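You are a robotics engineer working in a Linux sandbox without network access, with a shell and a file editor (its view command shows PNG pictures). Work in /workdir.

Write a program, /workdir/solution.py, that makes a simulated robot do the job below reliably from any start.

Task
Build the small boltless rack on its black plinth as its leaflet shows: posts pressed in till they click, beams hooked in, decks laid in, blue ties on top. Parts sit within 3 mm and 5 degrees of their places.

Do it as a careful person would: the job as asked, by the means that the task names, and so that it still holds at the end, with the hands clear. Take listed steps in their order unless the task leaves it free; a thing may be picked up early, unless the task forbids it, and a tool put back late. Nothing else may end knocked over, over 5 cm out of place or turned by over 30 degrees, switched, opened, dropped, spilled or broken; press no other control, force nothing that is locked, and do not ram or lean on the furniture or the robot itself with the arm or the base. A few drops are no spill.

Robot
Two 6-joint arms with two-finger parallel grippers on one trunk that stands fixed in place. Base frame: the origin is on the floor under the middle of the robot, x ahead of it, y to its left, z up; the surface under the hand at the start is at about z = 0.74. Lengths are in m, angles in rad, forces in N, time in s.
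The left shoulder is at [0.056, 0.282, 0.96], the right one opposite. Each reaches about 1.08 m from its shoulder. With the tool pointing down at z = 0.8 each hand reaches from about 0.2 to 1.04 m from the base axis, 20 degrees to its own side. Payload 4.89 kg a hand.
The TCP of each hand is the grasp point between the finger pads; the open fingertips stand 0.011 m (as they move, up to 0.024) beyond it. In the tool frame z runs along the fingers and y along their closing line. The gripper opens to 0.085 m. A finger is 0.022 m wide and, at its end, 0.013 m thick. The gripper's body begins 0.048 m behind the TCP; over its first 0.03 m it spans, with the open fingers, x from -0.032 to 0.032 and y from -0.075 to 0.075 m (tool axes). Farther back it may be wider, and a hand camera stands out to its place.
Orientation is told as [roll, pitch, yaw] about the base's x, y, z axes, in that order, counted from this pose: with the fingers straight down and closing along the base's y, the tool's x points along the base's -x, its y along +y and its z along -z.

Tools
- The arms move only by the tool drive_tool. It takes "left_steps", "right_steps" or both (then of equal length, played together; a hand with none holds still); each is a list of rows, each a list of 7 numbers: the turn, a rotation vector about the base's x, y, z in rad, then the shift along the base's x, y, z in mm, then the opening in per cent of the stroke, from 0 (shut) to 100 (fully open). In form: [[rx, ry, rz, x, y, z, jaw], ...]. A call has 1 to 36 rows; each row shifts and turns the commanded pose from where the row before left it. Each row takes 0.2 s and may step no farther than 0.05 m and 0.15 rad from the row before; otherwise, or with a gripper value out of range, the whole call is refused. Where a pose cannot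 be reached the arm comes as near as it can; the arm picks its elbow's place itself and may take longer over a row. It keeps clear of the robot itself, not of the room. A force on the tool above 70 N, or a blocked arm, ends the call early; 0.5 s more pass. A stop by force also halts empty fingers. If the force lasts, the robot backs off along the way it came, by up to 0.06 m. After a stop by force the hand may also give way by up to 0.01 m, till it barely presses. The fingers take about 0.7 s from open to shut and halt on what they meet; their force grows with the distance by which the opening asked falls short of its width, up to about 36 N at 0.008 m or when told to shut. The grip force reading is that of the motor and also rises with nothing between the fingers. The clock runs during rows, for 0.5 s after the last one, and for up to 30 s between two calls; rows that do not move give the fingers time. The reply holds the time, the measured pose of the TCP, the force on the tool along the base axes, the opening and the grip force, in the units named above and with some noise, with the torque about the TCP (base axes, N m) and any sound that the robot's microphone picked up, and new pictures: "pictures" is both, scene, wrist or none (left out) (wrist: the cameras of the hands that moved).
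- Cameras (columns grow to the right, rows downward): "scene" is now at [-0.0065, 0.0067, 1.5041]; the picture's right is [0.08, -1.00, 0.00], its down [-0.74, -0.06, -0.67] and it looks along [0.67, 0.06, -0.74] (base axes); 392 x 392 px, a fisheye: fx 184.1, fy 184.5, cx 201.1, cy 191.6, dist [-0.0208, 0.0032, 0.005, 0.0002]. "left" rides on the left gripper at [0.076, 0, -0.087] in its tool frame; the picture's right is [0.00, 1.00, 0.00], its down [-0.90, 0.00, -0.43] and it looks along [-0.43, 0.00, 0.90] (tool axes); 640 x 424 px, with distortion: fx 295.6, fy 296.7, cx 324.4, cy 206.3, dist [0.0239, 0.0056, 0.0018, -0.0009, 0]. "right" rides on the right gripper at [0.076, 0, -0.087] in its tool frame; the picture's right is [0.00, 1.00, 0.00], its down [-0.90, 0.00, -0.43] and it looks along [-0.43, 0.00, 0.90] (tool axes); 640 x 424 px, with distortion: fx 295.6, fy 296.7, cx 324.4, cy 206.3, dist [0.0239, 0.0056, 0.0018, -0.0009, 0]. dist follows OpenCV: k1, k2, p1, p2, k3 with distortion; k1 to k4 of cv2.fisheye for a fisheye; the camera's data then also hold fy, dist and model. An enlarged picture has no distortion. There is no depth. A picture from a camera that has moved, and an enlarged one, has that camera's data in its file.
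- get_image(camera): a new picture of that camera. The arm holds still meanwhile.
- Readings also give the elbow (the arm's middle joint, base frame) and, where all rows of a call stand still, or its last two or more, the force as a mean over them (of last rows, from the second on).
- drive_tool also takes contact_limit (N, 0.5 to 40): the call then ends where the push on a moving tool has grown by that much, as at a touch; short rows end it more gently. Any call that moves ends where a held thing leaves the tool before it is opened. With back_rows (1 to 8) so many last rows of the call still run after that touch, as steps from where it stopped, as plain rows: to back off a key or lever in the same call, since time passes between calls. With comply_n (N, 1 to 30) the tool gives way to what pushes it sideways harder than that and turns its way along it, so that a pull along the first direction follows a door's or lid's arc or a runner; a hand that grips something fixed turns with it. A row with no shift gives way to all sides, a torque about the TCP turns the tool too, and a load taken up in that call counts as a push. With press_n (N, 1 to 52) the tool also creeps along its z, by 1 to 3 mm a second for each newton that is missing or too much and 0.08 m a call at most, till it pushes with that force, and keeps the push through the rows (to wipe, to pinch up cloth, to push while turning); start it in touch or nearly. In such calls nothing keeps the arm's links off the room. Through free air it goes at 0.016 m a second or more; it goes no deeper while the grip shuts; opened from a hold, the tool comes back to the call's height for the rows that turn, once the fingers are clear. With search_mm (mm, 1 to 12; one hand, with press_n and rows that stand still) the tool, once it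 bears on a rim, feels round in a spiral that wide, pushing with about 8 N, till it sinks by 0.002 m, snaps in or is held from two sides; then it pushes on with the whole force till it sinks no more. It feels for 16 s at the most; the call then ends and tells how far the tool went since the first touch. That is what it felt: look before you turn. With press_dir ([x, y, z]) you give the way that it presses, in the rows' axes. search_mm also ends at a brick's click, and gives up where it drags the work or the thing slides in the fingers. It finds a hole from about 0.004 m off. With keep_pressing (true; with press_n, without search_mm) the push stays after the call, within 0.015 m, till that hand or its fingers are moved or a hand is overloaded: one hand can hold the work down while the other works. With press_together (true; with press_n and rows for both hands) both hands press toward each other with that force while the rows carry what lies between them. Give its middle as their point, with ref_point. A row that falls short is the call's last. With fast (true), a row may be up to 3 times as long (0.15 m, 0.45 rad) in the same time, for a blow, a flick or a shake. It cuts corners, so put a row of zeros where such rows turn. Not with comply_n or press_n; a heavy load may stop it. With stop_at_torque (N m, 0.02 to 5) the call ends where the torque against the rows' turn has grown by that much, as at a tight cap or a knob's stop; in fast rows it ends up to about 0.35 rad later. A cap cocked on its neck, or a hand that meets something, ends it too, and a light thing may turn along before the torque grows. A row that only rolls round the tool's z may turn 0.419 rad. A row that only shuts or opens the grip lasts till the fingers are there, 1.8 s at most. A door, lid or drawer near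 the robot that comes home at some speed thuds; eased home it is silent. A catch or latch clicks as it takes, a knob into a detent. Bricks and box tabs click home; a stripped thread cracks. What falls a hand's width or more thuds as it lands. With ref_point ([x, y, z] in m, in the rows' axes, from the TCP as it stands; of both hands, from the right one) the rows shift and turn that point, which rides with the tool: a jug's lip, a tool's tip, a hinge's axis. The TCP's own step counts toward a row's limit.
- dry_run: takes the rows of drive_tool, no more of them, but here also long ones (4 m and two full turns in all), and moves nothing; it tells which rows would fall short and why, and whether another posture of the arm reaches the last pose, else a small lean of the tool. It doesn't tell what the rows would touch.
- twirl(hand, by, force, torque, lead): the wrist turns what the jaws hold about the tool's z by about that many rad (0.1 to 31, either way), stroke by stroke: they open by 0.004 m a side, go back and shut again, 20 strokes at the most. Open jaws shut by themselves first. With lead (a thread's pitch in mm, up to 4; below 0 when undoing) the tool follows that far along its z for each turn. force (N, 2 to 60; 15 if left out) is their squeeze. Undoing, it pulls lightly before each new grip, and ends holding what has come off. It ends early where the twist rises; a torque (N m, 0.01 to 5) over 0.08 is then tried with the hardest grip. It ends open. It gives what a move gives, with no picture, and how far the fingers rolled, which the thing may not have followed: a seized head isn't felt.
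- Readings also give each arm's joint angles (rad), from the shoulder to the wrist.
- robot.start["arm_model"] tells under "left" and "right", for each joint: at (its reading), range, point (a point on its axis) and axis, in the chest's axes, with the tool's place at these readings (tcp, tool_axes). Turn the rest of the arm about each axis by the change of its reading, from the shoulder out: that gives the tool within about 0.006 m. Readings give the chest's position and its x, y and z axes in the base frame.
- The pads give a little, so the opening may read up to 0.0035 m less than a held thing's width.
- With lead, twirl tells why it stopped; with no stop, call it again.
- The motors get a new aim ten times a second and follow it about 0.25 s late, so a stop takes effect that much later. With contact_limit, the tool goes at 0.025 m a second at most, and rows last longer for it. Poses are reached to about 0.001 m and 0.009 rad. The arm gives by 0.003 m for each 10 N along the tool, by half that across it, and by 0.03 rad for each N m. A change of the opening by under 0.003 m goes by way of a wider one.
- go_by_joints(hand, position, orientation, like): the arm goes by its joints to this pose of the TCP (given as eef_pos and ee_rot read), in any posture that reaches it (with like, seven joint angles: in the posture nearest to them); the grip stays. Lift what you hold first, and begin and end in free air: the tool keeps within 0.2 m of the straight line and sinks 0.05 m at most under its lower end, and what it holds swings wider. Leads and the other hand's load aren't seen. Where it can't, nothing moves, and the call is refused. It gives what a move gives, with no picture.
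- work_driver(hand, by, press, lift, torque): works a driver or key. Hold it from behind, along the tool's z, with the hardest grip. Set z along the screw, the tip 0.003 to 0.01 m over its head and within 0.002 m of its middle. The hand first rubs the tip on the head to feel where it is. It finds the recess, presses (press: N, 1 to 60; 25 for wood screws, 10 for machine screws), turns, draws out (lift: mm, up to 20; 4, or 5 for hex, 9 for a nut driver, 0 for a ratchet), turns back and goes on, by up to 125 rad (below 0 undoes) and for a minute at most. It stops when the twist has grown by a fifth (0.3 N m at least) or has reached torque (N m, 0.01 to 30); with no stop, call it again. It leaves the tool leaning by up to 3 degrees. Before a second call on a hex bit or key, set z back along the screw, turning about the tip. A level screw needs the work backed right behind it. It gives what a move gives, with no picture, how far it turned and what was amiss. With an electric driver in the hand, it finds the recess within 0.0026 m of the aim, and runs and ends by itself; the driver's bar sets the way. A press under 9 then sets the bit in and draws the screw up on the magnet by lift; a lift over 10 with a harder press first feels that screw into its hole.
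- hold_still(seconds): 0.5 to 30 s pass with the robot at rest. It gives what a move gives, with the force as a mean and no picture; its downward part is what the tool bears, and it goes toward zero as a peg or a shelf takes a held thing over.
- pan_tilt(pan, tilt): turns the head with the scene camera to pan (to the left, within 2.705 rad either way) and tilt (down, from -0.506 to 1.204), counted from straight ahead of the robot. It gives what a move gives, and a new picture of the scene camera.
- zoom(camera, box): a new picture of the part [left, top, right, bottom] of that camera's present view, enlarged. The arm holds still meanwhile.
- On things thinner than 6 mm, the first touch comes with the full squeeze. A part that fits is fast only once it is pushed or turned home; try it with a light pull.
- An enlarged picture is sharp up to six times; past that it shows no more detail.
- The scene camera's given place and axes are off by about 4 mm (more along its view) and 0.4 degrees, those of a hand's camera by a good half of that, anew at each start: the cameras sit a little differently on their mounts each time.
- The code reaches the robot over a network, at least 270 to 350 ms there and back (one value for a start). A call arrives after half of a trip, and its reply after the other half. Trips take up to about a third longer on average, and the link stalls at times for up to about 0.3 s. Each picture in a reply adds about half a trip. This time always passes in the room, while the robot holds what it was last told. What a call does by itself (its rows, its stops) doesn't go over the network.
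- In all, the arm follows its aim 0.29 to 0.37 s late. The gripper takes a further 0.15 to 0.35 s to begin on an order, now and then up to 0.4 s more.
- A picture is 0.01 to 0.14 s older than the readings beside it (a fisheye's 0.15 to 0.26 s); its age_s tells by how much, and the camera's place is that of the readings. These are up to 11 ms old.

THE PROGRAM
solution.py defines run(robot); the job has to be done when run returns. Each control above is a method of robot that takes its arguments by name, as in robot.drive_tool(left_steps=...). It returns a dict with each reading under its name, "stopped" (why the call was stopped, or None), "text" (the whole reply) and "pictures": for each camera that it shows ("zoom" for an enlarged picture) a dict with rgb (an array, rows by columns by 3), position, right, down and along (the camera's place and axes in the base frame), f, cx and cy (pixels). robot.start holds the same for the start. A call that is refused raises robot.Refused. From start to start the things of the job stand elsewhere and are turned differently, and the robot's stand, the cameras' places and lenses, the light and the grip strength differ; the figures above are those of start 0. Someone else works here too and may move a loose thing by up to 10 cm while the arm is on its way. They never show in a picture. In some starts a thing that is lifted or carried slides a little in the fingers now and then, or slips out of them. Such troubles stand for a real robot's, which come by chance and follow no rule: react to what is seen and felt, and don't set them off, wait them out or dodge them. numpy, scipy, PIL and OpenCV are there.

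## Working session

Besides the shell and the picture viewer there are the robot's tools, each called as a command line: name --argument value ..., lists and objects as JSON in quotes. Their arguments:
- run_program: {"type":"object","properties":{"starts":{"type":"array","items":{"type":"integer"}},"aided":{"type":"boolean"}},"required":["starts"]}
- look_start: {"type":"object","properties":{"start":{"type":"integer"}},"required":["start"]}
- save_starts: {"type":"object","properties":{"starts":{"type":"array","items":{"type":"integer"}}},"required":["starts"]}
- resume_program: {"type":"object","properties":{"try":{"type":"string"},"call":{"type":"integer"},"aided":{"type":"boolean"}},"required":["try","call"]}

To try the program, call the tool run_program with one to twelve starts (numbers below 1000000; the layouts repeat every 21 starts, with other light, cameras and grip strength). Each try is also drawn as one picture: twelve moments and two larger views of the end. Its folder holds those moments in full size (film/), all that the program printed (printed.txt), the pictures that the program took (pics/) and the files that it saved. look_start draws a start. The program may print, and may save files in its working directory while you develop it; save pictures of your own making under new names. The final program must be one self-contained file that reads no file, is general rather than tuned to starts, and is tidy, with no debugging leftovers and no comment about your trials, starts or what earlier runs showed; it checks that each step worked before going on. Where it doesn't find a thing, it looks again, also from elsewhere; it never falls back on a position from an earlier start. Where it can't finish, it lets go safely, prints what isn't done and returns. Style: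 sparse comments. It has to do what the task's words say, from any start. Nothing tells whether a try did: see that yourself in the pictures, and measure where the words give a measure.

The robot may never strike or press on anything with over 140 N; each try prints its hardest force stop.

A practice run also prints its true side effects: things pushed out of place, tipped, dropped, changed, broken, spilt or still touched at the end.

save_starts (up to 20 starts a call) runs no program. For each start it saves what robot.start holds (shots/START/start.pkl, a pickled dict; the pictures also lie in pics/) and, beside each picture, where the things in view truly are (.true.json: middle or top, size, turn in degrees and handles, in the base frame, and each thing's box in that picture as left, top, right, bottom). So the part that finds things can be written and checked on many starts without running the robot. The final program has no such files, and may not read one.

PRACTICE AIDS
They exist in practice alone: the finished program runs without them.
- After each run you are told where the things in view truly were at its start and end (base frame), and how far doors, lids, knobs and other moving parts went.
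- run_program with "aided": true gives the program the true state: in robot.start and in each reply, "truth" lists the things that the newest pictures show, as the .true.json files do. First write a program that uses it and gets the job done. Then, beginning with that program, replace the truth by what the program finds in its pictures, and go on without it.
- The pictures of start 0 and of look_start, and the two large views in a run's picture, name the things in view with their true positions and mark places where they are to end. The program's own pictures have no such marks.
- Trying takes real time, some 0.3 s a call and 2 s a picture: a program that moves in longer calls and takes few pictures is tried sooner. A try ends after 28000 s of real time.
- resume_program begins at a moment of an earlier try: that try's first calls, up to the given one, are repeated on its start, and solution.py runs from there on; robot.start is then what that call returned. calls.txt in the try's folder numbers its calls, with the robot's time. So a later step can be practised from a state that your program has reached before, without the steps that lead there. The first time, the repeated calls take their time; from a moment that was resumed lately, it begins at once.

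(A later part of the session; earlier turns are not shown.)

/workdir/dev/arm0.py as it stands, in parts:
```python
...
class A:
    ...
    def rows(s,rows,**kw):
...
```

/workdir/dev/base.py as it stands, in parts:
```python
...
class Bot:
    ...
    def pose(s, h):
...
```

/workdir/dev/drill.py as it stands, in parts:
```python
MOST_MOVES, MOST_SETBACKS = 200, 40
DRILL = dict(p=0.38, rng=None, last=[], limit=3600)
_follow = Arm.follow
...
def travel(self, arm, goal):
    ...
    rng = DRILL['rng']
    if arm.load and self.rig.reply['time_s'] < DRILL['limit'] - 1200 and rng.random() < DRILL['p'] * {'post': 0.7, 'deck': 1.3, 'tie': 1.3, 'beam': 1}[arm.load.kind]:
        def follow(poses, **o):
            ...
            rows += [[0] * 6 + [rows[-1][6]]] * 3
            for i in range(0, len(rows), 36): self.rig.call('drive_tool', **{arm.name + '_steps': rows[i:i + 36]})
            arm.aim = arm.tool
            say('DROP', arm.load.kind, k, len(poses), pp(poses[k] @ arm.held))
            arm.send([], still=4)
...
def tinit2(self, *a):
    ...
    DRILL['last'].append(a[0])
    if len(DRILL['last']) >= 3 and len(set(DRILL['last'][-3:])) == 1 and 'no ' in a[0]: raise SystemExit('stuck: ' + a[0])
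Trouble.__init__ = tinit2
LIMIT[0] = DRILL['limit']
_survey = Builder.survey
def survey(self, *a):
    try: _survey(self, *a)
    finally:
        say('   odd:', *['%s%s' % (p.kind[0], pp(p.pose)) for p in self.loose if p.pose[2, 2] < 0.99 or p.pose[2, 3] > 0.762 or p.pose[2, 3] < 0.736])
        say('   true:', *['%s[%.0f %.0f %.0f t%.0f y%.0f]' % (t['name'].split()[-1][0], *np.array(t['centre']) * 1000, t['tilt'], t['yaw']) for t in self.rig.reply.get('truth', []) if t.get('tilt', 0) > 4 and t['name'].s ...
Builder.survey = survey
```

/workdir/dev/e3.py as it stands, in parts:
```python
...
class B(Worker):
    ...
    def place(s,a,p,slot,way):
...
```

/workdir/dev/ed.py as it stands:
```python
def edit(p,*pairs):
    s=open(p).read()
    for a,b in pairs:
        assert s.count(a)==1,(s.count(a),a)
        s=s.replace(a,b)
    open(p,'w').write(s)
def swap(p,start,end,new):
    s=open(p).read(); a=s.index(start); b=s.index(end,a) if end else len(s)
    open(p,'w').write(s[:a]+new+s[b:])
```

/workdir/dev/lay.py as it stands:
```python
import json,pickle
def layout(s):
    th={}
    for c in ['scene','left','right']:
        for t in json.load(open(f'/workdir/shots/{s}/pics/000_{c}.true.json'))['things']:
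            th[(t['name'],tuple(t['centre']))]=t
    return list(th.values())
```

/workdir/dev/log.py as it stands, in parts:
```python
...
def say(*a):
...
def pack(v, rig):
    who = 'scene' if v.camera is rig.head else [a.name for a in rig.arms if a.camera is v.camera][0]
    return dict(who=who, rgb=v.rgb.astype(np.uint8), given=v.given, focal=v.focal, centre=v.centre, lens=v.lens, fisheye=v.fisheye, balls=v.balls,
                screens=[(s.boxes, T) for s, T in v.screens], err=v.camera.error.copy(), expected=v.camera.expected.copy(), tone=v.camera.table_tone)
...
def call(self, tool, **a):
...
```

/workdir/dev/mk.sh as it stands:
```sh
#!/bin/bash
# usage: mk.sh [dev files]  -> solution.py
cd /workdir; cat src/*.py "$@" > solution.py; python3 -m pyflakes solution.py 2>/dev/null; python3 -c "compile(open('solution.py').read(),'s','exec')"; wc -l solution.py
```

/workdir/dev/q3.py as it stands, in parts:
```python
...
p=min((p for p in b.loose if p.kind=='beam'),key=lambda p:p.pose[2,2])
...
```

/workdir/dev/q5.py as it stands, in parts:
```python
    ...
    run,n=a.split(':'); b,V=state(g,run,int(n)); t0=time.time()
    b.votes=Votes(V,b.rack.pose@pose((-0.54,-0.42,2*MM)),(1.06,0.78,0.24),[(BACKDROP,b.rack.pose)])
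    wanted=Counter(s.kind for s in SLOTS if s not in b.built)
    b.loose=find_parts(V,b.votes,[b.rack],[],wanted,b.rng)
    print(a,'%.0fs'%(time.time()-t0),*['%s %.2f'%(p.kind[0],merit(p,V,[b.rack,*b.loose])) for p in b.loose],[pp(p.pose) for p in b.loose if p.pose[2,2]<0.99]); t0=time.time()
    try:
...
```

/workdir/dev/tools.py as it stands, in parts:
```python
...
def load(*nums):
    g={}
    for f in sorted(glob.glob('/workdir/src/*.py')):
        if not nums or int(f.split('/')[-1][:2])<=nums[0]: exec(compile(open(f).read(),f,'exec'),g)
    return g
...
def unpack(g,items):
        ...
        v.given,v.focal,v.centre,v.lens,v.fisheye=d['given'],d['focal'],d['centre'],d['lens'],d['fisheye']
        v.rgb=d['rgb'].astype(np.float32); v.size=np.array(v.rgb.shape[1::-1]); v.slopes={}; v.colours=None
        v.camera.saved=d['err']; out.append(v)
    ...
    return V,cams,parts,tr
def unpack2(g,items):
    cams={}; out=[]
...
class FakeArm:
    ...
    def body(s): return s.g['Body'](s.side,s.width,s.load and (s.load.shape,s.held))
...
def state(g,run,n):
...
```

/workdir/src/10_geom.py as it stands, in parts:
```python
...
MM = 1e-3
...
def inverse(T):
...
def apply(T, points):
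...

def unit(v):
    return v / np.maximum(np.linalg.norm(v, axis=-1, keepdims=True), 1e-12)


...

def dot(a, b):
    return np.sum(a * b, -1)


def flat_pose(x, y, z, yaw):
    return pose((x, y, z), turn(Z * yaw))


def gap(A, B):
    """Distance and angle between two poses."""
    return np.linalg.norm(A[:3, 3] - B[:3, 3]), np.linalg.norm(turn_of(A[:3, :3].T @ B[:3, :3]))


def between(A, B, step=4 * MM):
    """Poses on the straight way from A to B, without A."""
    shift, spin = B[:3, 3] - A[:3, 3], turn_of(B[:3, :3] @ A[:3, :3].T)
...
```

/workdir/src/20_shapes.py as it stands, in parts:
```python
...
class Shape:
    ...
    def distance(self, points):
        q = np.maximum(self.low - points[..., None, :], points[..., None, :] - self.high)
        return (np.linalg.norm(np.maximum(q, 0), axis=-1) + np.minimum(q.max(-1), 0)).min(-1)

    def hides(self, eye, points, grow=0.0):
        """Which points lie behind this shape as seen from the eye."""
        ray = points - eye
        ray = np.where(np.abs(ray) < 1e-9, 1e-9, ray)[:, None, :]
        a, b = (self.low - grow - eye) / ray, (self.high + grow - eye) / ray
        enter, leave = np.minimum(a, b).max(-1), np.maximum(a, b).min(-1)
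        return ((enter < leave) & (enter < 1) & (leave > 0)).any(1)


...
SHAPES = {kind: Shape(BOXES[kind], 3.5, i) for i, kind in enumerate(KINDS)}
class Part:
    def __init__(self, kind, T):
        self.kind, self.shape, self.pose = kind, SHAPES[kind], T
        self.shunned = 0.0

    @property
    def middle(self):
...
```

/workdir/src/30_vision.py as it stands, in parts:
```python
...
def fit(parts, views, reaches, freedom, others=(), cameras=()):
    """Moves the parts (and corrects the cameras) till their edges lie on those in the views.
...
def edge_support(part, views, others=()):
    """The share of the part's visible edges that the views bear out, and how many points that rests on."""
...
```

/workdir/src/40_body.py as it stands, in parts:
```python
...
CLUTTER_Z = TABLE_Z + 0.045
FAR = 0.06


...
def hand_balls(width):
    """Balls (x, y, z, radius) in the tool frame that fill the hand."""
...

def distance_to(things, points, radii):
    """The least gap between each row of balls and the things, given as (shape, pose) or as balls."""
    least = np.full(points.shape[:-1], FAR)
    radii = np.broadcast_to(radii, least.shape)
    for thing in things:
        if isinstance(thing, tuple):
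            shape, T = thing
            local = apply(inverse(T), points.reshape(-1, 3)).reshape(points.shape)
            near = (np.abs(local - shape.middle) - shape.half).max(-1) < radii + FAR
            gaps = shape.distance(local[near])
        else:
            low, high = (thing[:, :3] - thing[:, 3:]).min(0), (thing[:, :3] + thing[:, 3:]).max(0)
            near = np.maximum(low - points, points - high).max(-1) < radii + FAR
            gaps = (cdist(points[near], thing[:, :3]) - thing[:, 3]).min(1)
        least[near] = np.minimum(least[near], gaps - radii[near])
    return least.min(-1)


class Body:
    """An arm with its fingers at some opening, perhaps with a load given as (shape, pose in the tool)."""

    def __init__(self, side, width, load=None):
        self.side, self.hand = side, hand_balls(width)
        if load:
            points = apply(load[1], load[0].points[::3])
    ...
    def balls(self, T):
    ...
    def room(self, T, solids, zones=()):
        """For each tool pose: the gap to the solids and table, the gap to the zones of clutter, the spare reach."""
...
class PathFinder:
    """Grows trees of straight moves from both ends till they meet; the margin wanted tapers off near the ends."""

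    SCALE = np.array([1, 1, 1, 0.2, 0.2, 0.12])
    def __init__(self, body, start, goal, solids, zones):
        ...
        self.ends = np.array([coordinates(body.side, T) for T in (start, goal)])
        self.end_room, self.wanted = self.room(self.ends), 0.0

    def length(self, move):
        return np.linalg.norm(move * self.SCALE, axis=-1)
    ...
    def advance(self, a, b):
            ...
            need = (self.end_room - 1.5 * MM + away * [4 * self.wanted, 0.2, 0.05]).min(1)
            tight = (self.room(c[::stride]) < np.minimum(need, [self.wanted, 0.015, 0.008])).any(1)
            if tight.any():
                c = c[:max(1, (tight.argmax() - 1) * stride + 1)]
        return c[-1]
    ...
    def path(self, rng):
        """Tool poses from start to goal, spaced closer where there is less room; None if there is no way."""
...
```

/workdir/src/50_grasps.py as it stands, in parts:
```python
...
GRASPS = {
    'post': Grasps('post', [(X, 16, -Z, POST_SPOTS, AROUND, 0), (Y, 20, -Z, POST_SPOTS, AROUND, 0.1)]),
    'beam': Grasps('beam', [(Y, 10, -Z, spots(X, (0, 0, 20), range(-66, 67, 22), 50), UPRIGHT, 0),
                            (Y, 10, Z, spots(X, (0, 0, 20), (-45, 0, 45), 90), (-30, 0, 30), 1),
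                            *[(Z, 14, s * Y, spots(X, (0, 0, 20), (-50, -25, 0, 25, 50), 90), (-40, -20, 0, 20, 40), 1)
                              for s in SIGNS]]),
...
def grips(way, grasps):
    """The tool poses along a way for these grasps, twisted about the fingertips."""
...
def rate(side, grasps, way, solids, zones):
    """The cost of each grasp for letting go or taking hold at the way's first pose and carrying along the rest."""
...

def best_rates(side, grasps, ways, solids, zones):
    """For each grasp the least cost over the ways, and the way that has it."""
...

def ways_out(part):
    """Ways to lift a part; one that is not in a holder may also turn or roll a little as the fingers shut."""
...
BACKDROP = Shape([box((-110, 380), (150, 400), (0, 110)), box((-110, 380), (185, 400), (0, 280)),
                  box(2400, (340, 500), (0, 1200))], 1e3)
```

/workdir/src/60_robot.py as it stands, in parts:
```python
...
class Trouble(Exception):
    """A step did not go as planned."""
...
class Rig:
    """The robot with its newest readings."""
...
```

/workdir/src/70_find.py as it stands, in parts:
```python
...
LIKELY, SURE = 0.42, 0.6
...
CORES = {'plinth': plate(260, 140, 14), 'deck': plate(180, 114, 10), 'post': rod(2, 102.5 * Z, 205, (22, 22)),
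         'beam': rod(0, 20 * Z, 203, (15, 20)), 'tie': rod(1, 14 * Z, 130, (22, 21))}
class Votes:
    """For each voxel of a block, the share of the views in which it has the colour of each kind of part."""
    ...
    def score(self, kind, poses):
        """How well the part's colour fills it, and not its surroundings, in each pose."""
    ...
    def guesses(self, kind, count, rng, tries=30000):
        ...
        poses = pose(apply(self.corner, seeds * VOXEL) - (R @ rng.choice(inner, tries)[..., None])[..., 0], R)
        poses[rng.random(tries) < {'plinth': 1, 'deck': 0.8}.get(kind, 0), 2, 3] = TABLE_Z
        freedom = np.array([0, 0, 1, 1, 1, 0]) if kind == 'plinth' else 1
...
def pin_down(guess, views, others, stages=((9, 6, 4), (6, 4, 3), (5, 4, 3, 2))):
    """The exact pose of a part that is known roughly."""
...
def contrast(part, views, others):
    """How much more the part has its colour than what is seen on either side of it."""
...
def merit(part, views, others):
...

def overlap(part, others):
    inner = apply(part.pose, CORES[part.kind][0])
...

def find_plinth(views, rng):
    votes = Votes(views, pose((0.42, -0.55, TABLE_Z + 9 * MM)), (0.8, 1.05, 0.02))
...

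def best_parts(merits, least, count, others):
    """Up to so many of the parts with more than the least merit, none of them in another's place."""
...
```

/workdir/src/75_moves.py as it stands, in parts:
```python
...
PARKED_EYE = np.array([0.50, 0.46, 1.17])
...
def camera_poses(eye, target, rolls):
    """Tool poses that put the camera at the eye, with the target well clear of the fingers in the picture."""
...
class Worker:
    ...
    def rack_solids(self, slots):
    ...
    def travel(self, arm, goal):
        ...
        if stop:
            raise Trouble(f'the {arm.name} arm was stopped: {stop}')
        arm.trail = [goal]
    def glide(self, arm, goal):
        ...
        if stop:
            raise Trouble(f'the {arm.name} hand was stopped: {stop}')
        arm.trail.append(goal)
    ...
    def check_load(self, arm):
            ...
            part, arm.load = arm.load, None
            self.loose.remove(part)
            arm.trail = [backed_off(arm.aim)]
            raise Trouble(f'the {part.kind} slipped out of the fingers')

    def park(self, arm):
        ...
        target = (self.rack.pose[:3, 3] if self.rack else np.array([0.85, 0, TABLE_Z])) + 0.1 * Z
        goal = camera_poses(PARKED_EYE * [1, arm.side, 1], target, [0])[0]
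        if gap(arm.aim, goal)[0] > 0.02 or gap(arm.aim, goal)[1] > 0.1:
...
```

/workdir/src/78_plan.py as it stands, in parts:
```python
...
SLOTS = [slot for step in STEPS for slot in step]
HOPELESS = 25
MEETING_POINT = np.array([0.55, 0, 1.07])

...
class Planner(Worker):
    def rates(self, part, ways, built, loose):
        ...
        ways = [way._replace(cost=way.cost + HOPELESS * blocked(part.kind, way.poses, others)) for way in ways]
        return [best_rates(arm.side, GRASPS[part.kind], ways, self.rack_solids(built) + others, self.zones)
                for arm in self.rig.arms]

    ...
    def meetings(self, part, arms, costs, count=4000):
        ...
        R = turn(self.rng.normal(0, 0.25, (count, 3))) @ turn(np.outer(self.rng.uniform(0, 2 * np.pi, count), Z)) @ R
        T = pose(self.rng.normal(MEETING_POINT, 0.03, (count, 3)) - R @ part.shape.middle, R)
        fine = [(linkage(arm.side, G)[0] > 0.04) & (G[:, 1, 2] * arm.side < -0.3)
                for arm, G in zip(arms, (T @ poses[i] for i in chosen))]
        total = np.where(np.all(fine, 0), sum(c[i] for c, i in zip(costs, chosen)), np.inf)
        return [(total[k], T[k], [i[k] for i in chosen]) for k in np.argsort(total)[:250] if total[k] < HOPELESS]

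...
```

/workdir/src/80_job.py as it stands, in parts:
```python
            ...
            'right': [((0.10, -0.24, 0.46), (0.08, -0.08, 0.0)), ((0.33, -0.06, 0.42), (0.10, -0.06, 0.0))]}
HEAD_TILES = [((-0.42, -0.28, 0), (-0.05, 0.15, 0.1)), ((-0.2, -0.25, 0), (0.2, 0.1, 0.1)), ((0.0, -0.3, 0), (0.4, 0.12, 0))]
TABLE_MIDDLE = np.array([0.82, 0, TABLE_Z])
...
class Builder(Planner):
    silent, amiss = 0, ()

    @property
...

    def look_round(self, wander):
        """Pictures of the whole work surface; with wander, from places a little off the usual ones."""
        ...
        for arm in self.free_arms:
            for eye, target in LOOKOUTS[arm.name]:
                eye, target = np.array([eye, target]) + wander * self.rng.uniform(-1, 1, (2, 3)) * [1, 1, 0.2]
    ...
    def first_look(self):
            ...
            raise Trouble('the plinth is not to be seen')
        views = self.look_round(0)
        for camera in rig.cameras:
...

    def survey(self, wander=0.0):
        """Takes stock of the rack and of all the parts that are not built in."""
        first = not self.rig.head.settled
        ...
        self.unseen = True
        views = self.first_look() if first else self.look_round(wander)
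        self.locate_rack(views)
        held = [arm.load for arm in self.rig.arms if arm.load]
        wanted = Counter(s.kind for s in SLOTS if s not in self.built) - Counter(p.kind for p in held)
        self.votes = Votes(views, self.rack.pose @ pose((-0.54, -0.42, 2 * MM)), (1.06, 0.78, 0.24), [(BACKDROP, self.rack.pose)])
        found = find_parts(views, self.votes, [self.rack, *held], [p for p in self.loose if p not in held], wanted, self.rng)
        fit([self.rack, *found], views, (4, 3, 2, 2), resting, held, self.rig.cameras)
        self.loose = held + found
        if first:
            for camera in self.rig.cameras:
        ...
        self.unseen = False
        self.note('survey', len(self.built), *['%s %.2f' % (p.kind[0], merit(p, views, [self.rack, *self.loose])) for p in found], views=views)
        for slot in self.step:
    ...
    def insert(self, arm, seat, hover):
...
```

```bash
cd /workdir/dev && cat > q8.py <<'E'
from tools import *
g=load(); globals().update(g)
def pp(T): return '[%s]' % (' '.join('%.0f' % v for v in T[:3, 3] * 1000))
for a in sys.argv[1:]:
    run,ns=a.split(':')
    for n in ns.split(','):
        b,V=state(g,run,int(n)); O=[b.rack,*b.loose]
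        print(run,n,*['%s%s %.2f/%d c%.2f'%(p.kind[0],pp(p.pose) if p.pose[2,3]>0.77 else '',*edge_support(p,V,O),contrast(p,V,[o for o in O if o is not p])) for p in b.loose])
E
python3 q8.py 026_start106:74,76,79,81,83 026_start107:42 025_start35:0,2 025_start36:0 025_start37:0 025_start41:0,24 023_start31:0 023_start34:15; cat q3.py; python3 -c "
import json,glob
f=sorted(glob.glob('/workdir/shots/*/*.true.json')+glob.glob('/workdir/shots/*/pics/*.true.json'))[0]; d=json.load(open(f)); print(d[0] if isinstance(d,list) else {k:(v[0] if isinstance(v,list) else v) for k,v in d.items()})"
```

```text
026_start106 74 d 0.66/1488 c0.49 b[726 326 853] 0.48/138 c0.48 t 0.55/1057 c0.83 t 0.50/795 c0.74
026_start106 76 d 0.64/1469 c0.54 b[953 -183 916] 0.33/1159 c0.52 t 0.56/728 c0.87 t 0.56/1114 c0.88
026_start106 79 d 0.64/1453 c0.51 b[869 -189 848] 0.47/877 c0.50 t 0.53/1111 c0.83 t 0.52/989 c0.79
026_start106 81 d 0.64/1407 c0.52 b[869 -179 847] 0.49/832 c0.65 t 0.60/879 c0.91 t 0.57/765 c0.88
026_start106 83 d 0.68/1362 c0.51 b[868 -188 848] 0.47/870 c0.60 t 0.59/962 c0.91 t 0.56/790 c0.87
026_start107 42 d 0.04/358 c-0.05 d 0.01/595 c-0.09 b 0.56/104 c0.12 b 0.47/151 c0.20 t 0.00/0 c0.00 t 0.00/0 c0.00
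from tools import *
g=load(); globals().update(g)
def pp(T): return '[%s|%s]' % (' '.join('%.0f' % v for v in T[:3, 3] * 1000), ' '.join('%.0f' % v for v in np.degrees(turn_of(T[:3, :3]))))
b,V=state(g,'021_start25',0)
p=min((p for p in b.loose if p.kind=='beam'),key=lambda p:p.pose[2,2])
def show(p,slots):
    t0=time.time(); t=b.handover(p,slots)
    if t is None: print('none'); return
    T=t.way_in.poses[0]
    print('%.1fs'%(time.time()-t0),t.arm.name,'%.1f'%t.cost,pp(t.grasp),pp(t.taker.grasp),'tools',pp(T@t.grasp@pose(rotation=TOOL_DOWN)),pp(T@t.taker.grasp@pose(rotation=TOOL_DOWN)),
      'gap %.0f'%(1000*Body(t.arm.side,t.width).room((T@t.grasp)[None],[Body(-t.arm.side,t.taker.width).balls(T@t.taker.grasp)])[0,0]))
b.set_built(SLOTS[:4]); b.loose=[q for q in b.loose if q.kind!='post']
show(p,[SLOTS[4]])
b.set_built(SLOTS[:8]); show(p,[SLOTS[8]])
for kind,slot,n in (('beam',SLOTS[4],4),('tie',SLOTS[10],10)):
    b.set_built(SLOTS[:n])
    for roll in (90,180):
        for yaw in (0,50,100):
            R=turn(yaw*DEG*Z)@turn(LONG_AXES[kind]*roll*DEG)
            q=Part(kind,pose(np.array([0.7,0.12,TABLE_Z])-Z*(SHAPES[kind].points@R[2]).min(),R)); b.loose=[q]
            t=b.cheapest(q,b.rates(q,ways_out(q),b.built,b.loose),b.rates(q,ways_in(slot,b.rack.pose),b.built,b.loose))
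            print(kind,roll,yaw,'direct %.1f'%t.cost,end=' '); show(q,[slot])
{'time_s': 0.0, 'things': {'name': 'rack plinth', 'centre': [0.898, -0.072, 0.759], 'size': [0.26, 0.14, 0.038], 'yaw': -93.0, 'tilt': 0, 'foot_top_z': [0.74, 0.778], 'box': [-15, 260, 187, 349]}}Traceback (most recent call last):
  File "/workdir/dev/q8.py", line 7, in <module>
    b,V=state(g,run,int(n)); O=[b.rack,*b.loose]
        ~~~~~^^^^^^^^^^^^^^
  File "/workdir/dev/tools.py", line 73, in state
    f=glob.glob(f'/workdir/runs/{run}/v{n:03d}.pkl')[0]; d=pickle.load(open(f,'rb'))
      ~~~~~~~~~~~~~~~~~~~~~~~~~~~~~~~~~~~~~~~~~~~~~~^^^
IndexError: list index out of range
```

```bash
cd /workdir && for r in runs/02[1345]_*; do echo -n "$r: "; for n in $(grep "survey" $r/log.txt | sed 's/.* v//'); do [ -f $r/v$(printf %03d $n).pkl ] && echo -n "$n "; done; echo; done
```

```text
runs/021_start23: 0 24 60 67 
runs/021_start25: 0 43 44 45 46 47 48 49 50 51 52 53 54 55 56 
runs/021_start26: 0 58 64 
runs/021_start27: 0 62 
runs/021_start28: 0 6 55 66 
runs/021_start29: 0 20 66 
runs/023_start25: 0 66 
runs/023_start30: 0 42 43 44 45 46 47 48 49 50 51 52 53 54 55 
runs/023_start31: 0 2 64 
runs/023_start32: 0 63 
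runs/023_start33: 0 62 
runs/023_start34: 0 6 15 16 17 18 19 20 21 22 23 24 25 26 27 
runs/024_start30: 0 1 5 21 38 44 45 51 
runs/025_start35: 56 67 
runs/025_start36: 59 72 
runs/025_start37: 63 
runs/025_start38: 62 
runs/025_start39: 62 
runs/025_start40: 67 
runs/025_start41: 50 66 
```

```bash
cd /workdir && python3 - <<'E'
import sys; sys.path.insert(0,'dev')
from ed import *
edit('src/20_shapes.py',("        self.shunned = 0.0\n","        self.shunned, self.merit = 0.0, 1.0\n"))
swap('src/70_find.py','def overlap(part, others):','def find_plinth','''def overlap(part, others, margin=3 * MM):
    inner = apply(part.pose, CORES[part.kind][0])
    return np.mean(distance_to([p.solid for p in others], inner[:, None], 0) < margin) > 0.36


''')
swap('src/70_find.py','def best_parts(',None,'''def best_parts(parts, least, count, others):
    """Up to so many of the parts with more than the least merit, none of them in another's place."""
    chosen = []
    for part in sorted(parts, key=lambda p: -p.merit):
        if part.merit > least and len(chosen) < count and not overlap(part, others + chosen):
            chosen.append(part)
    return chosen


def find_parts(views, votes, fixed, decoys, earlier, wanted, rng):
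    """Looks for the wanted parts, first where they were seen earlier, then anywhere but at a decoy of their kind."""
    for part in earlier:
        fit([part], views, (4, 3, 2), resting, fixed + earlier)
        part.merit = merit(part, views, fixed + earlier) if edge_support(part, views, fixed + earlier)[1] > 60 else 0.5
    found = best_parts(earlier, SURE, len(earlier), fixed)
    for kind in ('deck', 'beam', 'tie', 'post'):
        found = [p for p in found if p.kind != kind]
        rivals, barred = ([p for p in parts if p.kind == kind] for parts in (earlier, decoys))
        others, guesses = fixed + found, []
        for number in range(27):
            sure = best_parts(rivals, SURE, wanted[kind], others)
            if len(sure) == wanted[kind]:
                break
            if number % 9 == 0:
                guesses = [Part(kind, T) for T in votes.guesses(kind, 30, rng)]
                guesses.sort(key=lambda p: contrast(p, views, others) + votes.score(kind, p.pose[None])[0])
            guesses = [p for p in guesses if not overlap(p, others + sure) and not overlap(p, barred, 12 * MM)]
            if guesses:
                part = pin_down(guesses.pop(), views, others + sure)
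                part.merit = 0 if overlap(part, barred, 12 * MM) else merit(part, views, others + sure)
                rivals.append(part)
        found += best_parts(rivals, LIKELY, wanted[kind], others)
    return found
''')
edit('src/80_job.py',
("HEAD_TILES =","""MORE_LOOKOUTS = {'left': [((-0.20, 0.04, 0.38), (-0.12, 0.12, 0)), ((-0.02, -0.32, 0.36), (0, 0, 0.03)),
                          ((-0.42, -0.24, 0.38), (-0.38, -0.14, 0))],
                 'right': [((0.20, 0.04, 0.38), (0.10, 0.12, 0)), ((0.30, -0.26, 0.38), (0.26, -0.14, 0))]}
HEAD_TILES ="""),
("def look_round(self, wander):","def look_round(self, lookouts, wander):"),
("in LOOKOUTS[arm.name]:","in lookouts[arm.name]:"),
("views = self.look_round(0)","views = self.look_round(LOOKOUTS, 0)"),
("else self.look_round(wander)","else self.look_round(LOOKOUTS, wander)"),
("    silent, amiss = 0, ()\n","    silent, amiss, phantoms = 0, (), ()\n"),
("""        held = [arm.load for arm in self.rig.arms if arm.load]
        wanted = Counter(s.kind for s in SLOTS if s not in self.built) - Counter(p.kind for p in held)
        self.votes = Votes(views, self.rack.pose @ pose((-0.54, -0.42, 2 * MM)), (1.06, 0.78, 0.24), [(BACKDROP, self.rack.pose)])
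        found = find_parts(views, self.votes, [self.rack, *held], [p for p in self.loose if p not in held], wanted, self.rng)
        fit([self.rack, *found], views, (4, 3, 2, 2), resting, held, self.rig.cameras)
        self.loose = held + found
""","""        if not self.locate_parts(views):
            views += self.look_round(MORE_LOOKOUTS, wander)
            self.locate_parts(views)
"""),
("""    def survey(self, wander=0.0):
""",'''    def locate_parts(self, views):
        """Finds the loose parts; tells whether all of them are seen for sure."""
        held = [arm.load for arm in self.rig.arms if arm.load]
        wanted = Counter(s.kind for s in SLOTS if s not in self.built) - Counter(p.kind for p in held)
        decoys = [*self.phantoms, *(Part(s.kind, self.rack.pose @ s.pose) for s in self.built)]
        earlier, corner = [p for p in self.loose if p not in held], self.rack.pose @ pose((-0.54, -0.42, 2 * MM))
        self.votes = Votes(views, corner, (1.06, 0.78, 0.24), [(BACKDROP, self.rack.pose)])
        found = find_parts(views, self.votes, [self.rack, *held], decoys, earlier, wanted, self.rng)
        fit([self.rack, *found], views, (4, 3, 2, 2), resting, held, self.rig.cameras)
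        self.loose = held + found
        return sum(p.merit > SURE for p in found) == sum(wanted.values())

    def survey(self, wander):
'''),
("""*['%s %.2f' % (p.kind[0], merit(p, views, [self.rack, *self.loose])) for p in found]""","""len(views), *['%s %.2f' % (p.kind[0], p.merit) for p in self.loose]"""),
("""            self.loose.remove(part)
            raise Trouble(f'the {part.kind} is not where it was')""","""            self.loose.remove(part)
            self.phantoms += (Part(part.kind, before),) * int(part.merit < SURE)
            raise Trouble(f'the {part.kind} is not where it was')"""))
edit('src/40_body.py',("""        self.side, self.hand = side, hand_balls(width)
""","""        self.side, self.hand, self.laden = side, hand_balls(width), bool(load)
"""),
("""        self.end_room, self.wanted = self.room(self.ends), 0.0
""","""        self.end_room, self.wanted = self.room(self.ends), 0.0
        self.brink = min(OVER_TABLE_X, self.ends[:, 0].min() - 0.02) * body.laden
"""),
("""            tight = (self.room(c[::stride]) < np.minimum(need, [self.wanted, 0.015, 0.008])).any(1)
""","""            tight = (self.room(c[::stride]) < np.minimum(need, [self.wanted, 0.015, 0.008])).any(1)
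            tight |= (c[::stride, 0] < self.brink) & (self.wanted > 0.01)
"""),
("FAR = 0.06\n","OVER_TABLE_X = 0.7\nFAR = 0.06\n"),
('''    """Grows trees of straight moves from both ends till they meet; the margin wanted tapers off near the ends."""
''','''    """Grows trees of straight moves from both ends till they meet.

    The margin wanted tapers off near the ends. A load is kept over the table if that can be done.
    """
'''))
edit('src/75_moves.py',("goal = camera_poses(PARKED_EYE * [1, arm.side, 1], target, [0])[0]","goal = camera_poses(PARKED_EYE * [1, arm.side, 1] + 0.15 * X * bool(arm.load), target, [0])[0]"))
edit('src/78_plan.py',("MEETING_POINT = np.array([0.55, 0, 1.07])","MEETING_POINT = np.array([0.67, 0, 1.02])"),
("T = pose(self.rng.normal(MEETING_POINT, 0.03, (count, 3)) - R @ part.shape.middle, R)","""middles = self.rng.normal(MEETING_POINT, 0.04, (count, 3))
        T = pose(middles - R @ part.shape.middle, R)"""),
("sum(c[i] for c, i in zip(costs, chosen)), np.inf)","sum(c[i] for c, i in zip(costs, chosen)), np.inf)\n        total += 25 * np.maximum(OVER_TABLE_X - middles[:, 0], 0)"),
("""        return [best_rates(arm.side, GRASPS[part.kind], ways, self.rack_solids(built) + others, self.zones)
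                for arm in self.rig.arms]""","""        return [best_rates(arm.side, part.kind, ways, self.rack_solids(built) + others, self.zones) for arm in self.rig.arms]"""))
swap('src/50_grasps.py','def best_rates(','def ways_out','''def room_to_turn(kind, way, solids):
    """For each grasp, whether the part is free to follow the way's twist."""
    held = inverse(GRASPS[kind].poses)
    twisted = np.r_[grips(way, GRASPS[kind].poses)[0] @ held, way.poses[:1]]
    gaps = distance_to(solids, apply(twisted, CORES[kind][0]), 0)
    return gaps[:-1] > min(gaps[-1], 14 * MM) - 2 * MM


def best_rates(side, kind, ways, solids, zones):
    """For each grasp the least cost over the ways, and the way that has it."""
    grasps = GRASPS[kind]
    costs = np.full((len(ways), len(grasps.costs)), np.inf)
    for i, way in enumerate(ways):
        if np.min(costs + grasps.costs) + 2.5 > way.cost:
            costs[i] = rate(side, grasps, way, solids, zones) + way.cost
            if way.twist.any():
                costs[i, ~room_to_turn(kind, way, solids)] = np.inf
    return costs.min(0), [ways[i] for i in costs.argmin(0)]


''')
edit('dev/log.py',("rgb=v.rgb.astype(np.uint8)","jpg=cv2.imencode('.jpg', v.rgb.astype(np.uint8), [cv2.IMWRITE_JPEG_QUALITY, 98, cv2.IMWRITE_JPEG_SAMPLING_FACTOR, cv2.IMWRITE_JPEG_SAMPLING_FACTOR_444])[1]"))
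s=open('dev/tools.py').read(); a=s.index('def unpack2')
s=s[:a]+s[a:].replace("v.rgb=d['rgb'].astype(np.float32)","v.rgb=(d['rgb'] if 'rgb' in d else cv2.imdecode(d['jpg'],1)).astype(np.float32)")
open('dev/tools.py','w').write(s)
edit('dev/q5.py',("""    b.votes=Votes(V,b.rack.pose@pose((-0.54,-0.42,2*MM)),(1.06,0.78,0.24),[(BACKDROP,b.rack.pose)])
    wanted=Counter(s.kind for s in SLOTS if s not in b.built)
    b.loose=find_parts(V,b.votes,[b.rack],[],wanted,b.rng)
""","""    b.loose=[]; b.rig.cameras=[]
    for arm in b.rig.arms: arm.load=None
    b.locate_parts(V)
"""),("merit(p,V,[b.rack,*b.loose])","p.merit"))
E
cd dev; python3 q3.py; python3 q5.py 026_start106:76 026_start106:79 023_start30:42 023_start34:15
```

```text
11.0s left 6.4 [-50 -21 20|-90 -0 -0] [17 0 33|177 -0 31] tools [729 -61 1076|-53 -5 -53] [672 -36 1042|36 -22 -27] gap 27
16.3s left 5.0 [-25 -24 20|-90 -0 -0] [24 0 33|179 0 -16] tools [703 12 1049|-48 -25 41] [689 -42 1041|40 2 42] gap 24
beam 90 0 direct 25.0 8.0s left 6.9 [-50 21 20|0 127 -127] [17 0 33|177 -0 31] tools [646 -62 942|-38 -6 44] [709 -34 923|-12 69 -137] gap 27
beam 90 50 direct 25.0 10.0s left 6.4 [50 24 20|0 127 -127] [-17 0 33|-0 -160 -0] tools [741 3 1065|-39 3 -37] [673 19 1043|51 -6 -19] gap 28
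beam 90 100 direct 25.0 9.8s left 6.9 [-50 21 20|0 127 -127] [2 0 33|-0 -170 -0] tools [631 -45 964|-47 -31 12] [686 -47 981|38 -4 33] gap 27
beam 180 0 direct 25.0 3.3s left 8.0 [0 0 -1|0 0 180] [-36 0 35|-0 -152 -0] tools [668 -3 1015|-55 -87 -26] [688 -42 989|60 -13 111] gap 18
beam 180 50 direct 25.0 3.3s left 8.4 [45 0 -4|0 0 180] [-36 0 35|-0 -152 -0] tools [648 -19 1112|-28 -101 -38] [700 -44 1043|57 -35 133] gap 55
beam 180 100 direct 25.0 3.5s left 8.0 [45 0 -1|0 0 0] [-16 0 36|-0 -160 -0] tools [660 8 1068|-33 61 37] [659 -6 997|33 -90 41] gap 39
tie 90 0 direct 5.3 7.8s left 3.5 [-21 20 16|-69 69 -69] [0 -30 27|-107 107 35] tools [718 59 1039|-43 5 30] [682 18 1043|48 -9 3] gap 18
tie 90 50 direct 5.2 8.1s right 3.8 [-21 -20 16|69 69 69] [0 30 27|107 107 -35] tools [706 -27 1074|47 7 -13] [660 2 1077|-42 -20 9] gap 18
tie 90 100 direct 5.2 7.9s right 3.3 [-21 -20 16|69 69 69] [0 28 28|112 112 -28] tools [725 10 1027|52 14 -41] [699 53 1044|-37 11 -10] gap 18
tie 180 0 direct 25.0 4.0s right 4.7 [0 -53 -11|-12 -12 -89] [0 -10 30|-107 107 35] tools [664 -110 1044|104 18 -89] [710 -85 1016|-32 29 32] gap 24
tie 180 50 direct 25.0 3.9s right 5.1 [0 -29 -11|-12 12 89] [0 14 27|-107 107 35] tools [650 -8 1076|29 -66 40] [674 17 1030|-23 55 42] gap 21
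tie 180 100 direct 25.0 4.7s right 4.5 [0 29 -11|12 -12 89] [0 -12 30|107 107 -35] tools [700 27 1054|90 17 -97] [740 48 1016|-37 41 33] gap 22
Still running in the background as job /tmp/bash_jobs.1000/291019ccdeae (pid 2103).
```

```bash
sleep 20; cat /tmp/bash_jobs.1000/291019ccdeae/stdout | tail -8; ps aux | grep q5 | head -3; free -m; uptime
```

```text
beam 180 50 direct 25.0 3.3s left 8.4 [45 0 -4|0 0 180] [-36 0 35|-0 -152 -0] tools [648 -19 1112|-28 -101 -38] [700 -44 1043|57 -35 133] gap 55
beam 180 100 direct 25.0 3.5s left 8.0 [45 0 -1|0 0 0] [-16 0 36|-0 -160 -0] tools [660 8 1068|-33 61 37] [659 -6 997|33 -90 41] gap 39
tie 90 0 direct 5.3 7.8s left 3.5 [-21 20 16|-69 69 -69] [0 -30 27|-107 107 35] tools [718 59 1039|-43 5 30] [682 18 1043|48 -9 3] gap 18
tie 90 50 direct 5.2 8.1s right 3.8 [-21 -20 16|69 69 69] [0 30 27|107 107 -35] tools [706 -27 1074|47 7 -13] [660 2 1077|-42 -20 9] gap 18
tie 90 100 direct 5.2 7.9s right 3.3 [-21 -20 16|69 69 69] [0 28 28|112 112 -28] tools [725 10 1027|52 14 -41] [699 53 1044|-37 11 -10] gap 18
tie 180 0 direct 25.0 4.0s right 4.7 [0 -53 -11|-12 -12 -89] [0 -10 30|-107 107 35] tools [664 -110 1044|104 18 -89] [710 -85 1016|-32 29 32] gap 24
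tie 180 50 direct 25.0 3.9s right 5.1 [0 -29 -11|-12 12 89] [0 14 27|-107 107 35] tools [650 -8 1076|29 -66 40] [674 17 1030|-23 55 42] gap 21
tie 180 100 direct 25.0 4.7s right 4.5 [0 29 -11|12 -12 89] [0 -12 30|107 107 -35] tools [700 27 1054|90 17 -97] [740 48 1016|-37 41 33] gap 22
agent     2128  0.0  0.0   4320  2620 ?        S    16:51   0:00 grep q5
               total        used        free      shared  buff/cache   available
Mem:            3987         712        3142          13         360        3274
Swap:              0           0           0
 16:51:23 up 21 min,  0 users,  load average: 1.10, 0.97, 0.65
```

```bash
kill -- -$(cat /tmp/bash_jobs.1000/291019ccdeae/pid); cd /workdir/dev; (timeout 200 python3 -u q5.py 026_start106:76 026_start106:79 > /tmp/a.txt 2>&1 &); timeout 250 python3 -u -m cProfile -o /tmp/prof q5.py 023_start30:42; python3 -c "
import pstats; pstats.Stats('/tmp/prof').sort_stats('cumtime').print_stats(22)" | cut -c1-150 | tail -26; cat /tmp/a.txt
```

```text
023_start30:42 43s d 0.87 b 0.93 t 0.86 t 0.82 ['[799 -85 745|-66 67 -72]']
  130s DRAG left 10.5 [799 -85 745|-66 67 -72] grasp [-33 -30 13|-49 0 -0] twist None to [797 -195 745|-66 67 -72] tool [811 -53 776|-35 -35 84]

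   ncalls  tottime  percall  cumtime  percall filename:lineno(function)
    542/1    0.014    0.000  179.483  179.483 {built-in method builtins.exec}
        1    0.001    0.001  179.483  179.483 q5.py:1(<module>)
        1    0.001    0.001  130.309  130.309 /workdir/src/78_plan.py:81(next_transfer)
       42    0.016    0.000  119.109    2.836 /workdir/src/78_plan.py:31(rates)
       84    0.137    0.002  118.363    1.409 /workdir/src/50_grasps.py:121(best_rates)
    15389   20.966    0.001  108.979    0.007 /workdir/src/40_body.py:53(distance_to)
        1    0.021    0.021   88.940   88.940 /workdir/src/78_plan.py:179(drag)
       32    0.001    0.000   82.333    2.573 /workdir/src/78_plan.py:44(pick_cost)
     1070    1.063    0.001   79.640    0.074 /workdir/src/50_grasps.py:94(rate)
     3210    0.507    0.000   64.395    0.020 /workdir/src/40_body.py:84(room)
   485485   58.213    0.000   58.213    0.000 {method 'reduce' of 'numpy.ufunc' objects}
      744    0.155    0.000   48.990    0.066 /workdir/src/50_grasps.py:113(room_to_turn)
   143056    0.456    0.000   43.076    0.000 {method 'max' of 'numpy.ndarray' objects}
        1    0.001    0.001   42.860   42.860 /workdir/src/80_job.py:92(locate_parts)
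    58060   15.693    0.000   40.975    0.001 /workdir/src/20_shapes.py:34(distance)
        1    0.005    0.005   35.240   35.240 /workdir/src/70_find.py:209(find_parts)
        4    0.000    0.000   29.026    7.256 /workdir/src/78_plan.py:76(cost_without)
       12    0.000    0.000   29.016    2.418 /workdir/src/78_plan.py:79(<genexpr>)
        4    0.001    0.000   28.161    7.040 /workdir/src/70_find.py:160(pin_down)
       12    0.005    0.000   28.122    2.343 /workdir/src/70_find.py:145(best_fit)
       73    0.643    0.009   25.595    0.351 /workdir/src/30_vision.py:163(fit)
```

```bash
cd /workdir && python3 - <<'E'
import sys; sys.path.insert(0,'dev')
from ed import *
edit('src/10_geom.py',("""def unit(v):
    return v / np.maximum(np.linalg.norm(v, axis=-1, keepdims=True), 1e-12)
""","""def dot(a, b):
    return np.einsum('...i,...i', a, b)


def norm(v):
    return np.sqrt(dot(v, v))


def unit(v):
    return v / np.maximum(norm(v), 1e-12)[..., None]


def largest(v):
    return np.maximum(np.maximum(v[..., 0], v[..., 1]), v[..., 2])
"""),("""def dot(a, b):
    return np.sum(a * b, -1)


""",""))
edit('src/20_shapes.py',("""        q = np.maximum(self.low - points[..., None, :], points[..., None, :] - self.high)
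        return (np.linalg.norm(np.maximum(q, 0), axis=-1) + np.minimum(q.max(-1), 0)).min(-1)
""","""        p = points.reshape(-1, 3).T.copy()
        q = np.maximum(self.low[..., None] - p, p - self.high[..., None])
        return (np.sqrt((np.maximum(q, 0) ** 2).sum(1)) + np.minimum(q.max(1), 0)).min(0).reshape(points.shape[:-1])
"""),
("""        ray = points - eye
        ray = np.where(np.abs(ray) < 1e-9, 1e-9, ray)[:, None, :]
        a, b = (self.low - grow - eye) / ray, (self.high + grow - eye) / ray
        enter, leave = np.minimum(a, b).max(-1), np.maximum(a, b).min(-1)
        return ((enter < leave) & (enter < 1) & (leave > 0)).any(1)
""","""        ray = (points - eye).T.copy()
        ray[np.abs(ray) < 1e-9] = 1e-9
        a, b = (self.low - eye)[..., None] / ray, (self.high - eye)[..., None] / ray
        enter, leave = np.minimum(a, b).max(1), np.maximum(a, b).min(1)
        return ((enter < leave) & (enter < 1) & (leave > 0)).any(0)
"""),("def hides(self, eye, points, grow=0.0):","def hides(self, eye, points):"))
swap('src/40_body.py','def distance_to(','class Body','''def distance_to(things, points, radii):
    """The least gap between each row of balls and the things, given as (shape, pose) or as balls."""
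    flat, radii = points.reshape(-1, 3), np.broadcast_to(radii, points.shape[:-1]).ravel()
    least, reach, columns = np.full(len(flat), FAR), radii + FAR, flat.T.copy()
    for thing in things:
        if isinstance(thing, tuple):
            shape, T = thing
            local = T[:3, :3].T @ (columns - T[:3, 3:])
            near = (np.abs(local - shape.middle[:, None]) - shape.half[:, None]).max(0) < reach
            gaps = shape.distance(local.T[near])
        else:
            low, high = (thing[:, :3] - thing[:, 3:]).min(0), (thing[:, :3] + thing[:, 3:]).max(0)
            near = np.maximum(low[:, None] - columns, columns - high[:, None]).max(0) < reach
            gaps = (cdist(flat[near], thing[:, :3]) - thing[:, 3]).min(1)
        least[near] = np.minimum(least[near], gaps - radii[near])
    return least.reshape(points.shape[:-1]).min(-1)


''')
edit('src/10_geom.py',("""

def largest(v):
    return np.maximum(np.maximum(v[..., 0], v[..., 1]), v[..., 2])
""",""))
edit('src/50_grasps.py',("""def room_to_turn(kind, way, solids):
    \"\"\"For each grasp, whether the part is free to follow the way's twist.\"\"\"
    held = inverse(GRASPS[kind].poses)
    twisted = np.r_[grips(way, GRASPS[kind].poses)[0] @ held, way.poses[:1]]
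""","""def room_to_turn(kind, way, grasps, solids):
    \"\"\"For each grasp, whether the part is free to follow the way's twist.\"\"\"
    twisted = np.r_[grips(way, grasps)[0] @ inverse(grasps), way.poses[:1]]
"""),("""            if way.twist.any():
                costs[i, ~room_to_turn(kind, way, solids)] = np.inf
""","""            left = np.flatnonzero(np.isfinite(costs[i]))
            if way.twist.any() and len(left):
                costs[i, left[~room_to_turn(kind, way, grasps.poses[left], solids)]] = np.inf
"""))
import re,glob
for f in glob.glob('src/*.py'):
    s=open(f).read(); t=s
    # np.linalg.norm(x, axis=last) -> norm(x)
    out='';i=0
    while True:
        j=t.find('np.linalg.norm(',i)
        if j<0: out+=t[i:]; break
        k=j+15;d=1
        while d: d+={'(':1,')':-1}.get(t[k],0); k+=1
        inner=re.sub(r', axis=(-1|1|2)$','',t[j+15:k-1])
        out+=t[i:j]+'norm('+inner+')'; i=k
    open(f,'w').write(out)
E
grep -n "norm(" src/*.py | grep "axis=\|linalg"; grep -n "np.sum(.*, 1)" src/*.py; cd dev;  timeout 250 python3 -u -m cProfile -o /tmp/prof q5.py 023_start30:42; python3 -c "
import pstats; pstats.Stats('/tmp/prof').sort_stats('tottime').print_stats(14)" | cut -c1-150 | tail -18
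```

```text
src/30_vision.py:79:            t = np.clip(ray @ (shape.middle - e) / np.sum(ray * ray, 1), 0, 1)
src/30_vision.py:183:            pull = np.c_[normal, -np.sum(normal * q[:, :2], 1) / q[:, 2]] * view.focal[0] / q[:, 2:]
023_start30:42 32s d 0.87 b 0.93 t 0.86 t 0.82 ['[799 -85 745|-66 67 -72]']
  35s DRAG left 10.5 [799 -85 745|-66 67 -72] grasp [-33 -30 13|-49 0 -0] twist None to [797 -195 745|-66 67 -72] tool [811 -53 776|-35 -35 84]

   ncalls  tottime  percall  cumtime  percall filename:lineno(function)
    14850    7.880    0.001   16.444    0.001 /workdir/src/40_body.py:53(distance_to)
     4280    4.661    0.001   11.563    0.003 /workdir/src/40_body.py:13(linkage)
    51664    4.226    0.000    6.257    0.000 /workdir/src/20_shapes.py:34(distance)
   359109    4.170    0.000    4.170    0.000 {method 'reduce' of 'numpy.ufunc' objects}
    69124    3.488    0.000    3.828    0.000 /workdir/src/10_geom.py:43(apply)
     6828    2.215    0.000    4.711    0.001 /workdir/src/30_vision.py:53(project)
     6728    2.014    0.000    3.315    0.000 /workdir/src/30_vision.py:84(likeness)
      285    2.001    0.007    2.001    0.007 {built-in method scipy.ndimage._nd_image.geometric_transform}
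   101604    1.822    0.000    1.822    0.000 {built-in method numpy._core._multiarray_umath.c_einsum}
     3769    1.717    0.000    6.960    0.002 /workdir/src/30_vision.py:69(hidden)
     2984    1.654    0.001    8.545    0.003 /workdir/src/30_vision.py:141(search)
    20429    1.552    0.000    2.291    0.000 /workdir/src/20_shapes.py:39(hides)
```

```bash
cd /workdir && python3 - <<'E'
import sys; sys.path.insert(0,'dev')
from ed import *
swap('dev/drill.py','_survey = Builder.survey',None,'''_survey = Builder.survey
SEEN = []
_call2 = Rig.call
def call2(self, tool, **a):
    r = _call2(self, tool, **a)
    if r.get('pictures'):
        for t in r.get('truth', []):
            k = t['name'].split()[-1]
            if k in SHAPES and k != 'plinth' and not any(k == u[0] and norm(np.array(t['centre']) - u[1]) < 0.004 for u in SEEN): SEEN.append((k, np.array(t['centre']), t))
    return r
Rig.call = call2
def survey(self, *a):
    SEEN.clear()
    try: _survey(self, *a)
    finally:
        mine = self.loose + [Part(s.kind, self.rack.pose @ s.pose) for s in self.built]
        for k, c, t in SEEN:
            d, p = min([(norm(p.middle - c), p) for p in mine if p.kind == k] or [(9, None)], key=lambda x: x[0])
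            tilt = p and np.degrees(np.arccos(min(1, p.pose[2, 2])))
            if d > 0.007 and not any(a.load is p for a in self.rig.arms if a.load) or t['tilt'] > 4:
                say('   %s' % ('MISSED' if d > 0.007 or abs(tilt - t['tilt']) > 12 else 'odd'), '%s[%.0f %.0f %.0f t%.0f y%.0f]' % (k, *c * 1000, t['tilt'], t['yaw']), 'off %.0f' % (d * 1000), p and 't%.0f m%.2f' % (tilt, p.merit))
            if c[2] < 0.5: raise SystemExit('on the floor')
Builder.survey = survey
''')
edit('dev/drill.py',("""            for i in range(0, len(rows), 36): self.rig.call('drive_tool', **{arm.name + '_steps': rows[i:i + 36]})
""","""            for i in range(0, len(rows), 36):
                if self.rig.call('drive_tool', **{arm.name + '_steps': rows[i:i + 36]})['stopped']: break
"""),("limit=3600","limit=3000"),("DRILL['limit'] - 1200","DRILL['limit'] - 1000"),("'deck': 1.3","'deck': 0.8"),
("    if len(DRILL['last']) >= 3 and len(set(DRILL['last'][-3:])) == 1 and 'no ' in a[0]: raise","    if len(DRILL['last']) >= 3 and len(set(DRILL['last'][-3:])) == 1 and 'no ' in a[0] or len(DRILL['last']) >= 5 and not any('slipped' in x for x in DRILL['last'][-5:]): raise"))
edit('src/75_moves.py',("raise Trouble(f'the {arm.name} arm was stopped: {stop}')","raise Trouble(f'the {arm.name} arm was stopped on its way')"),("raise Trouble(f'the {arm.name} hand was stopped: {stop}')","raise Trouble(f'the {arm.name} hand met something')"))
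E
cat > dev/dr.sh <<'E'
#!/bin/bash
for r in "$@"; do echo "== $r"; grep -h "DROP\|TROUBLE\|odd \|MISSED\|DETOUR\|HANDOVER\|DRAG\|onward\|survey [0-9]* 1[1-9]\|leant" /workdir/runs/$r/log.txt | sed 's/ lean.*//; s/ from \[[^]]*\]//; s/ transfer//; s/\.[0-9]\([] |]\)/\1/g' | cut -c1-120 | awk '{ if ($1=="odd") { k=$2 $3 $4; if (seen[k]++) next }; print }'; done
E
chmod +x dev/dr.sh; sed -n '/^678 /,/TROUBLE 743/p' runs/026_start109/log.txt | tail -9 | cut -c1-250; dev/mk.sh dev/log.py dev/drill.py
```

```text
  725 2034 prelook [23.9 -0.1 0.2|0.2 0.2 0.1] 0.63 0.83 v70
725 2034 transfer upper near beam left cost 8.7 from [909.8 -83.4 749.6|0.8 -6.1 -80.2] grasp [-77.5 0.0 41.6|0.0 152.0 0.0] twist 0 lean 0 tool [838.0 -59.2 948.4|-22.0 -21.9 -88.2]
725 2034 transfer upper near beam left cost 8.7 from [909.8 -83.4 749.6|0.8 -6.1 -80.2] grasp [-77.5 0.0 41.6|174.7 -0.0 43.5] twist 0 lean 0 tool [838.0 -59.2 948.4|-21.9 22.0 87.9]
725 2034 transfer upper near beam left cost 11.2 from [909.8 -83.4 749.6|0.8 -6.1 -80.2] grasp [-77.5 0.0 41.6|0.0 152.0 0.0] twist 0 lean 0 tool [838.0 -59.2 948.4|-22.0 -21.9 -88.2]
  730 2070 prelook [14.2 -1.1 0.1|-2.5 -0.1 -0.0] 0.66 0.86 v71
730 2070 transfer upper near beam left cost 11.5 from [911.1 -97.5 750.6|-1.4 -4.5 -80.4] grasp [-83.3 0.0 37.3|166.3 -0.0 68.9] twist 0 lean 0 tool [838.0 -53.4 944.1|-35.1 35.2 84.8]
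  736 2094 prelook [-0.6 1.2 -0.3|2.0 -0.0 -0.1] 0.80 1.00 v72
  742 2105 grasp F [ 0.04 -0.22  0.21] T [ 0.02  0.01 -0.06] w 10.1 load  
TROUBLE 743 no free way for the left arm
2070 solution.py
```

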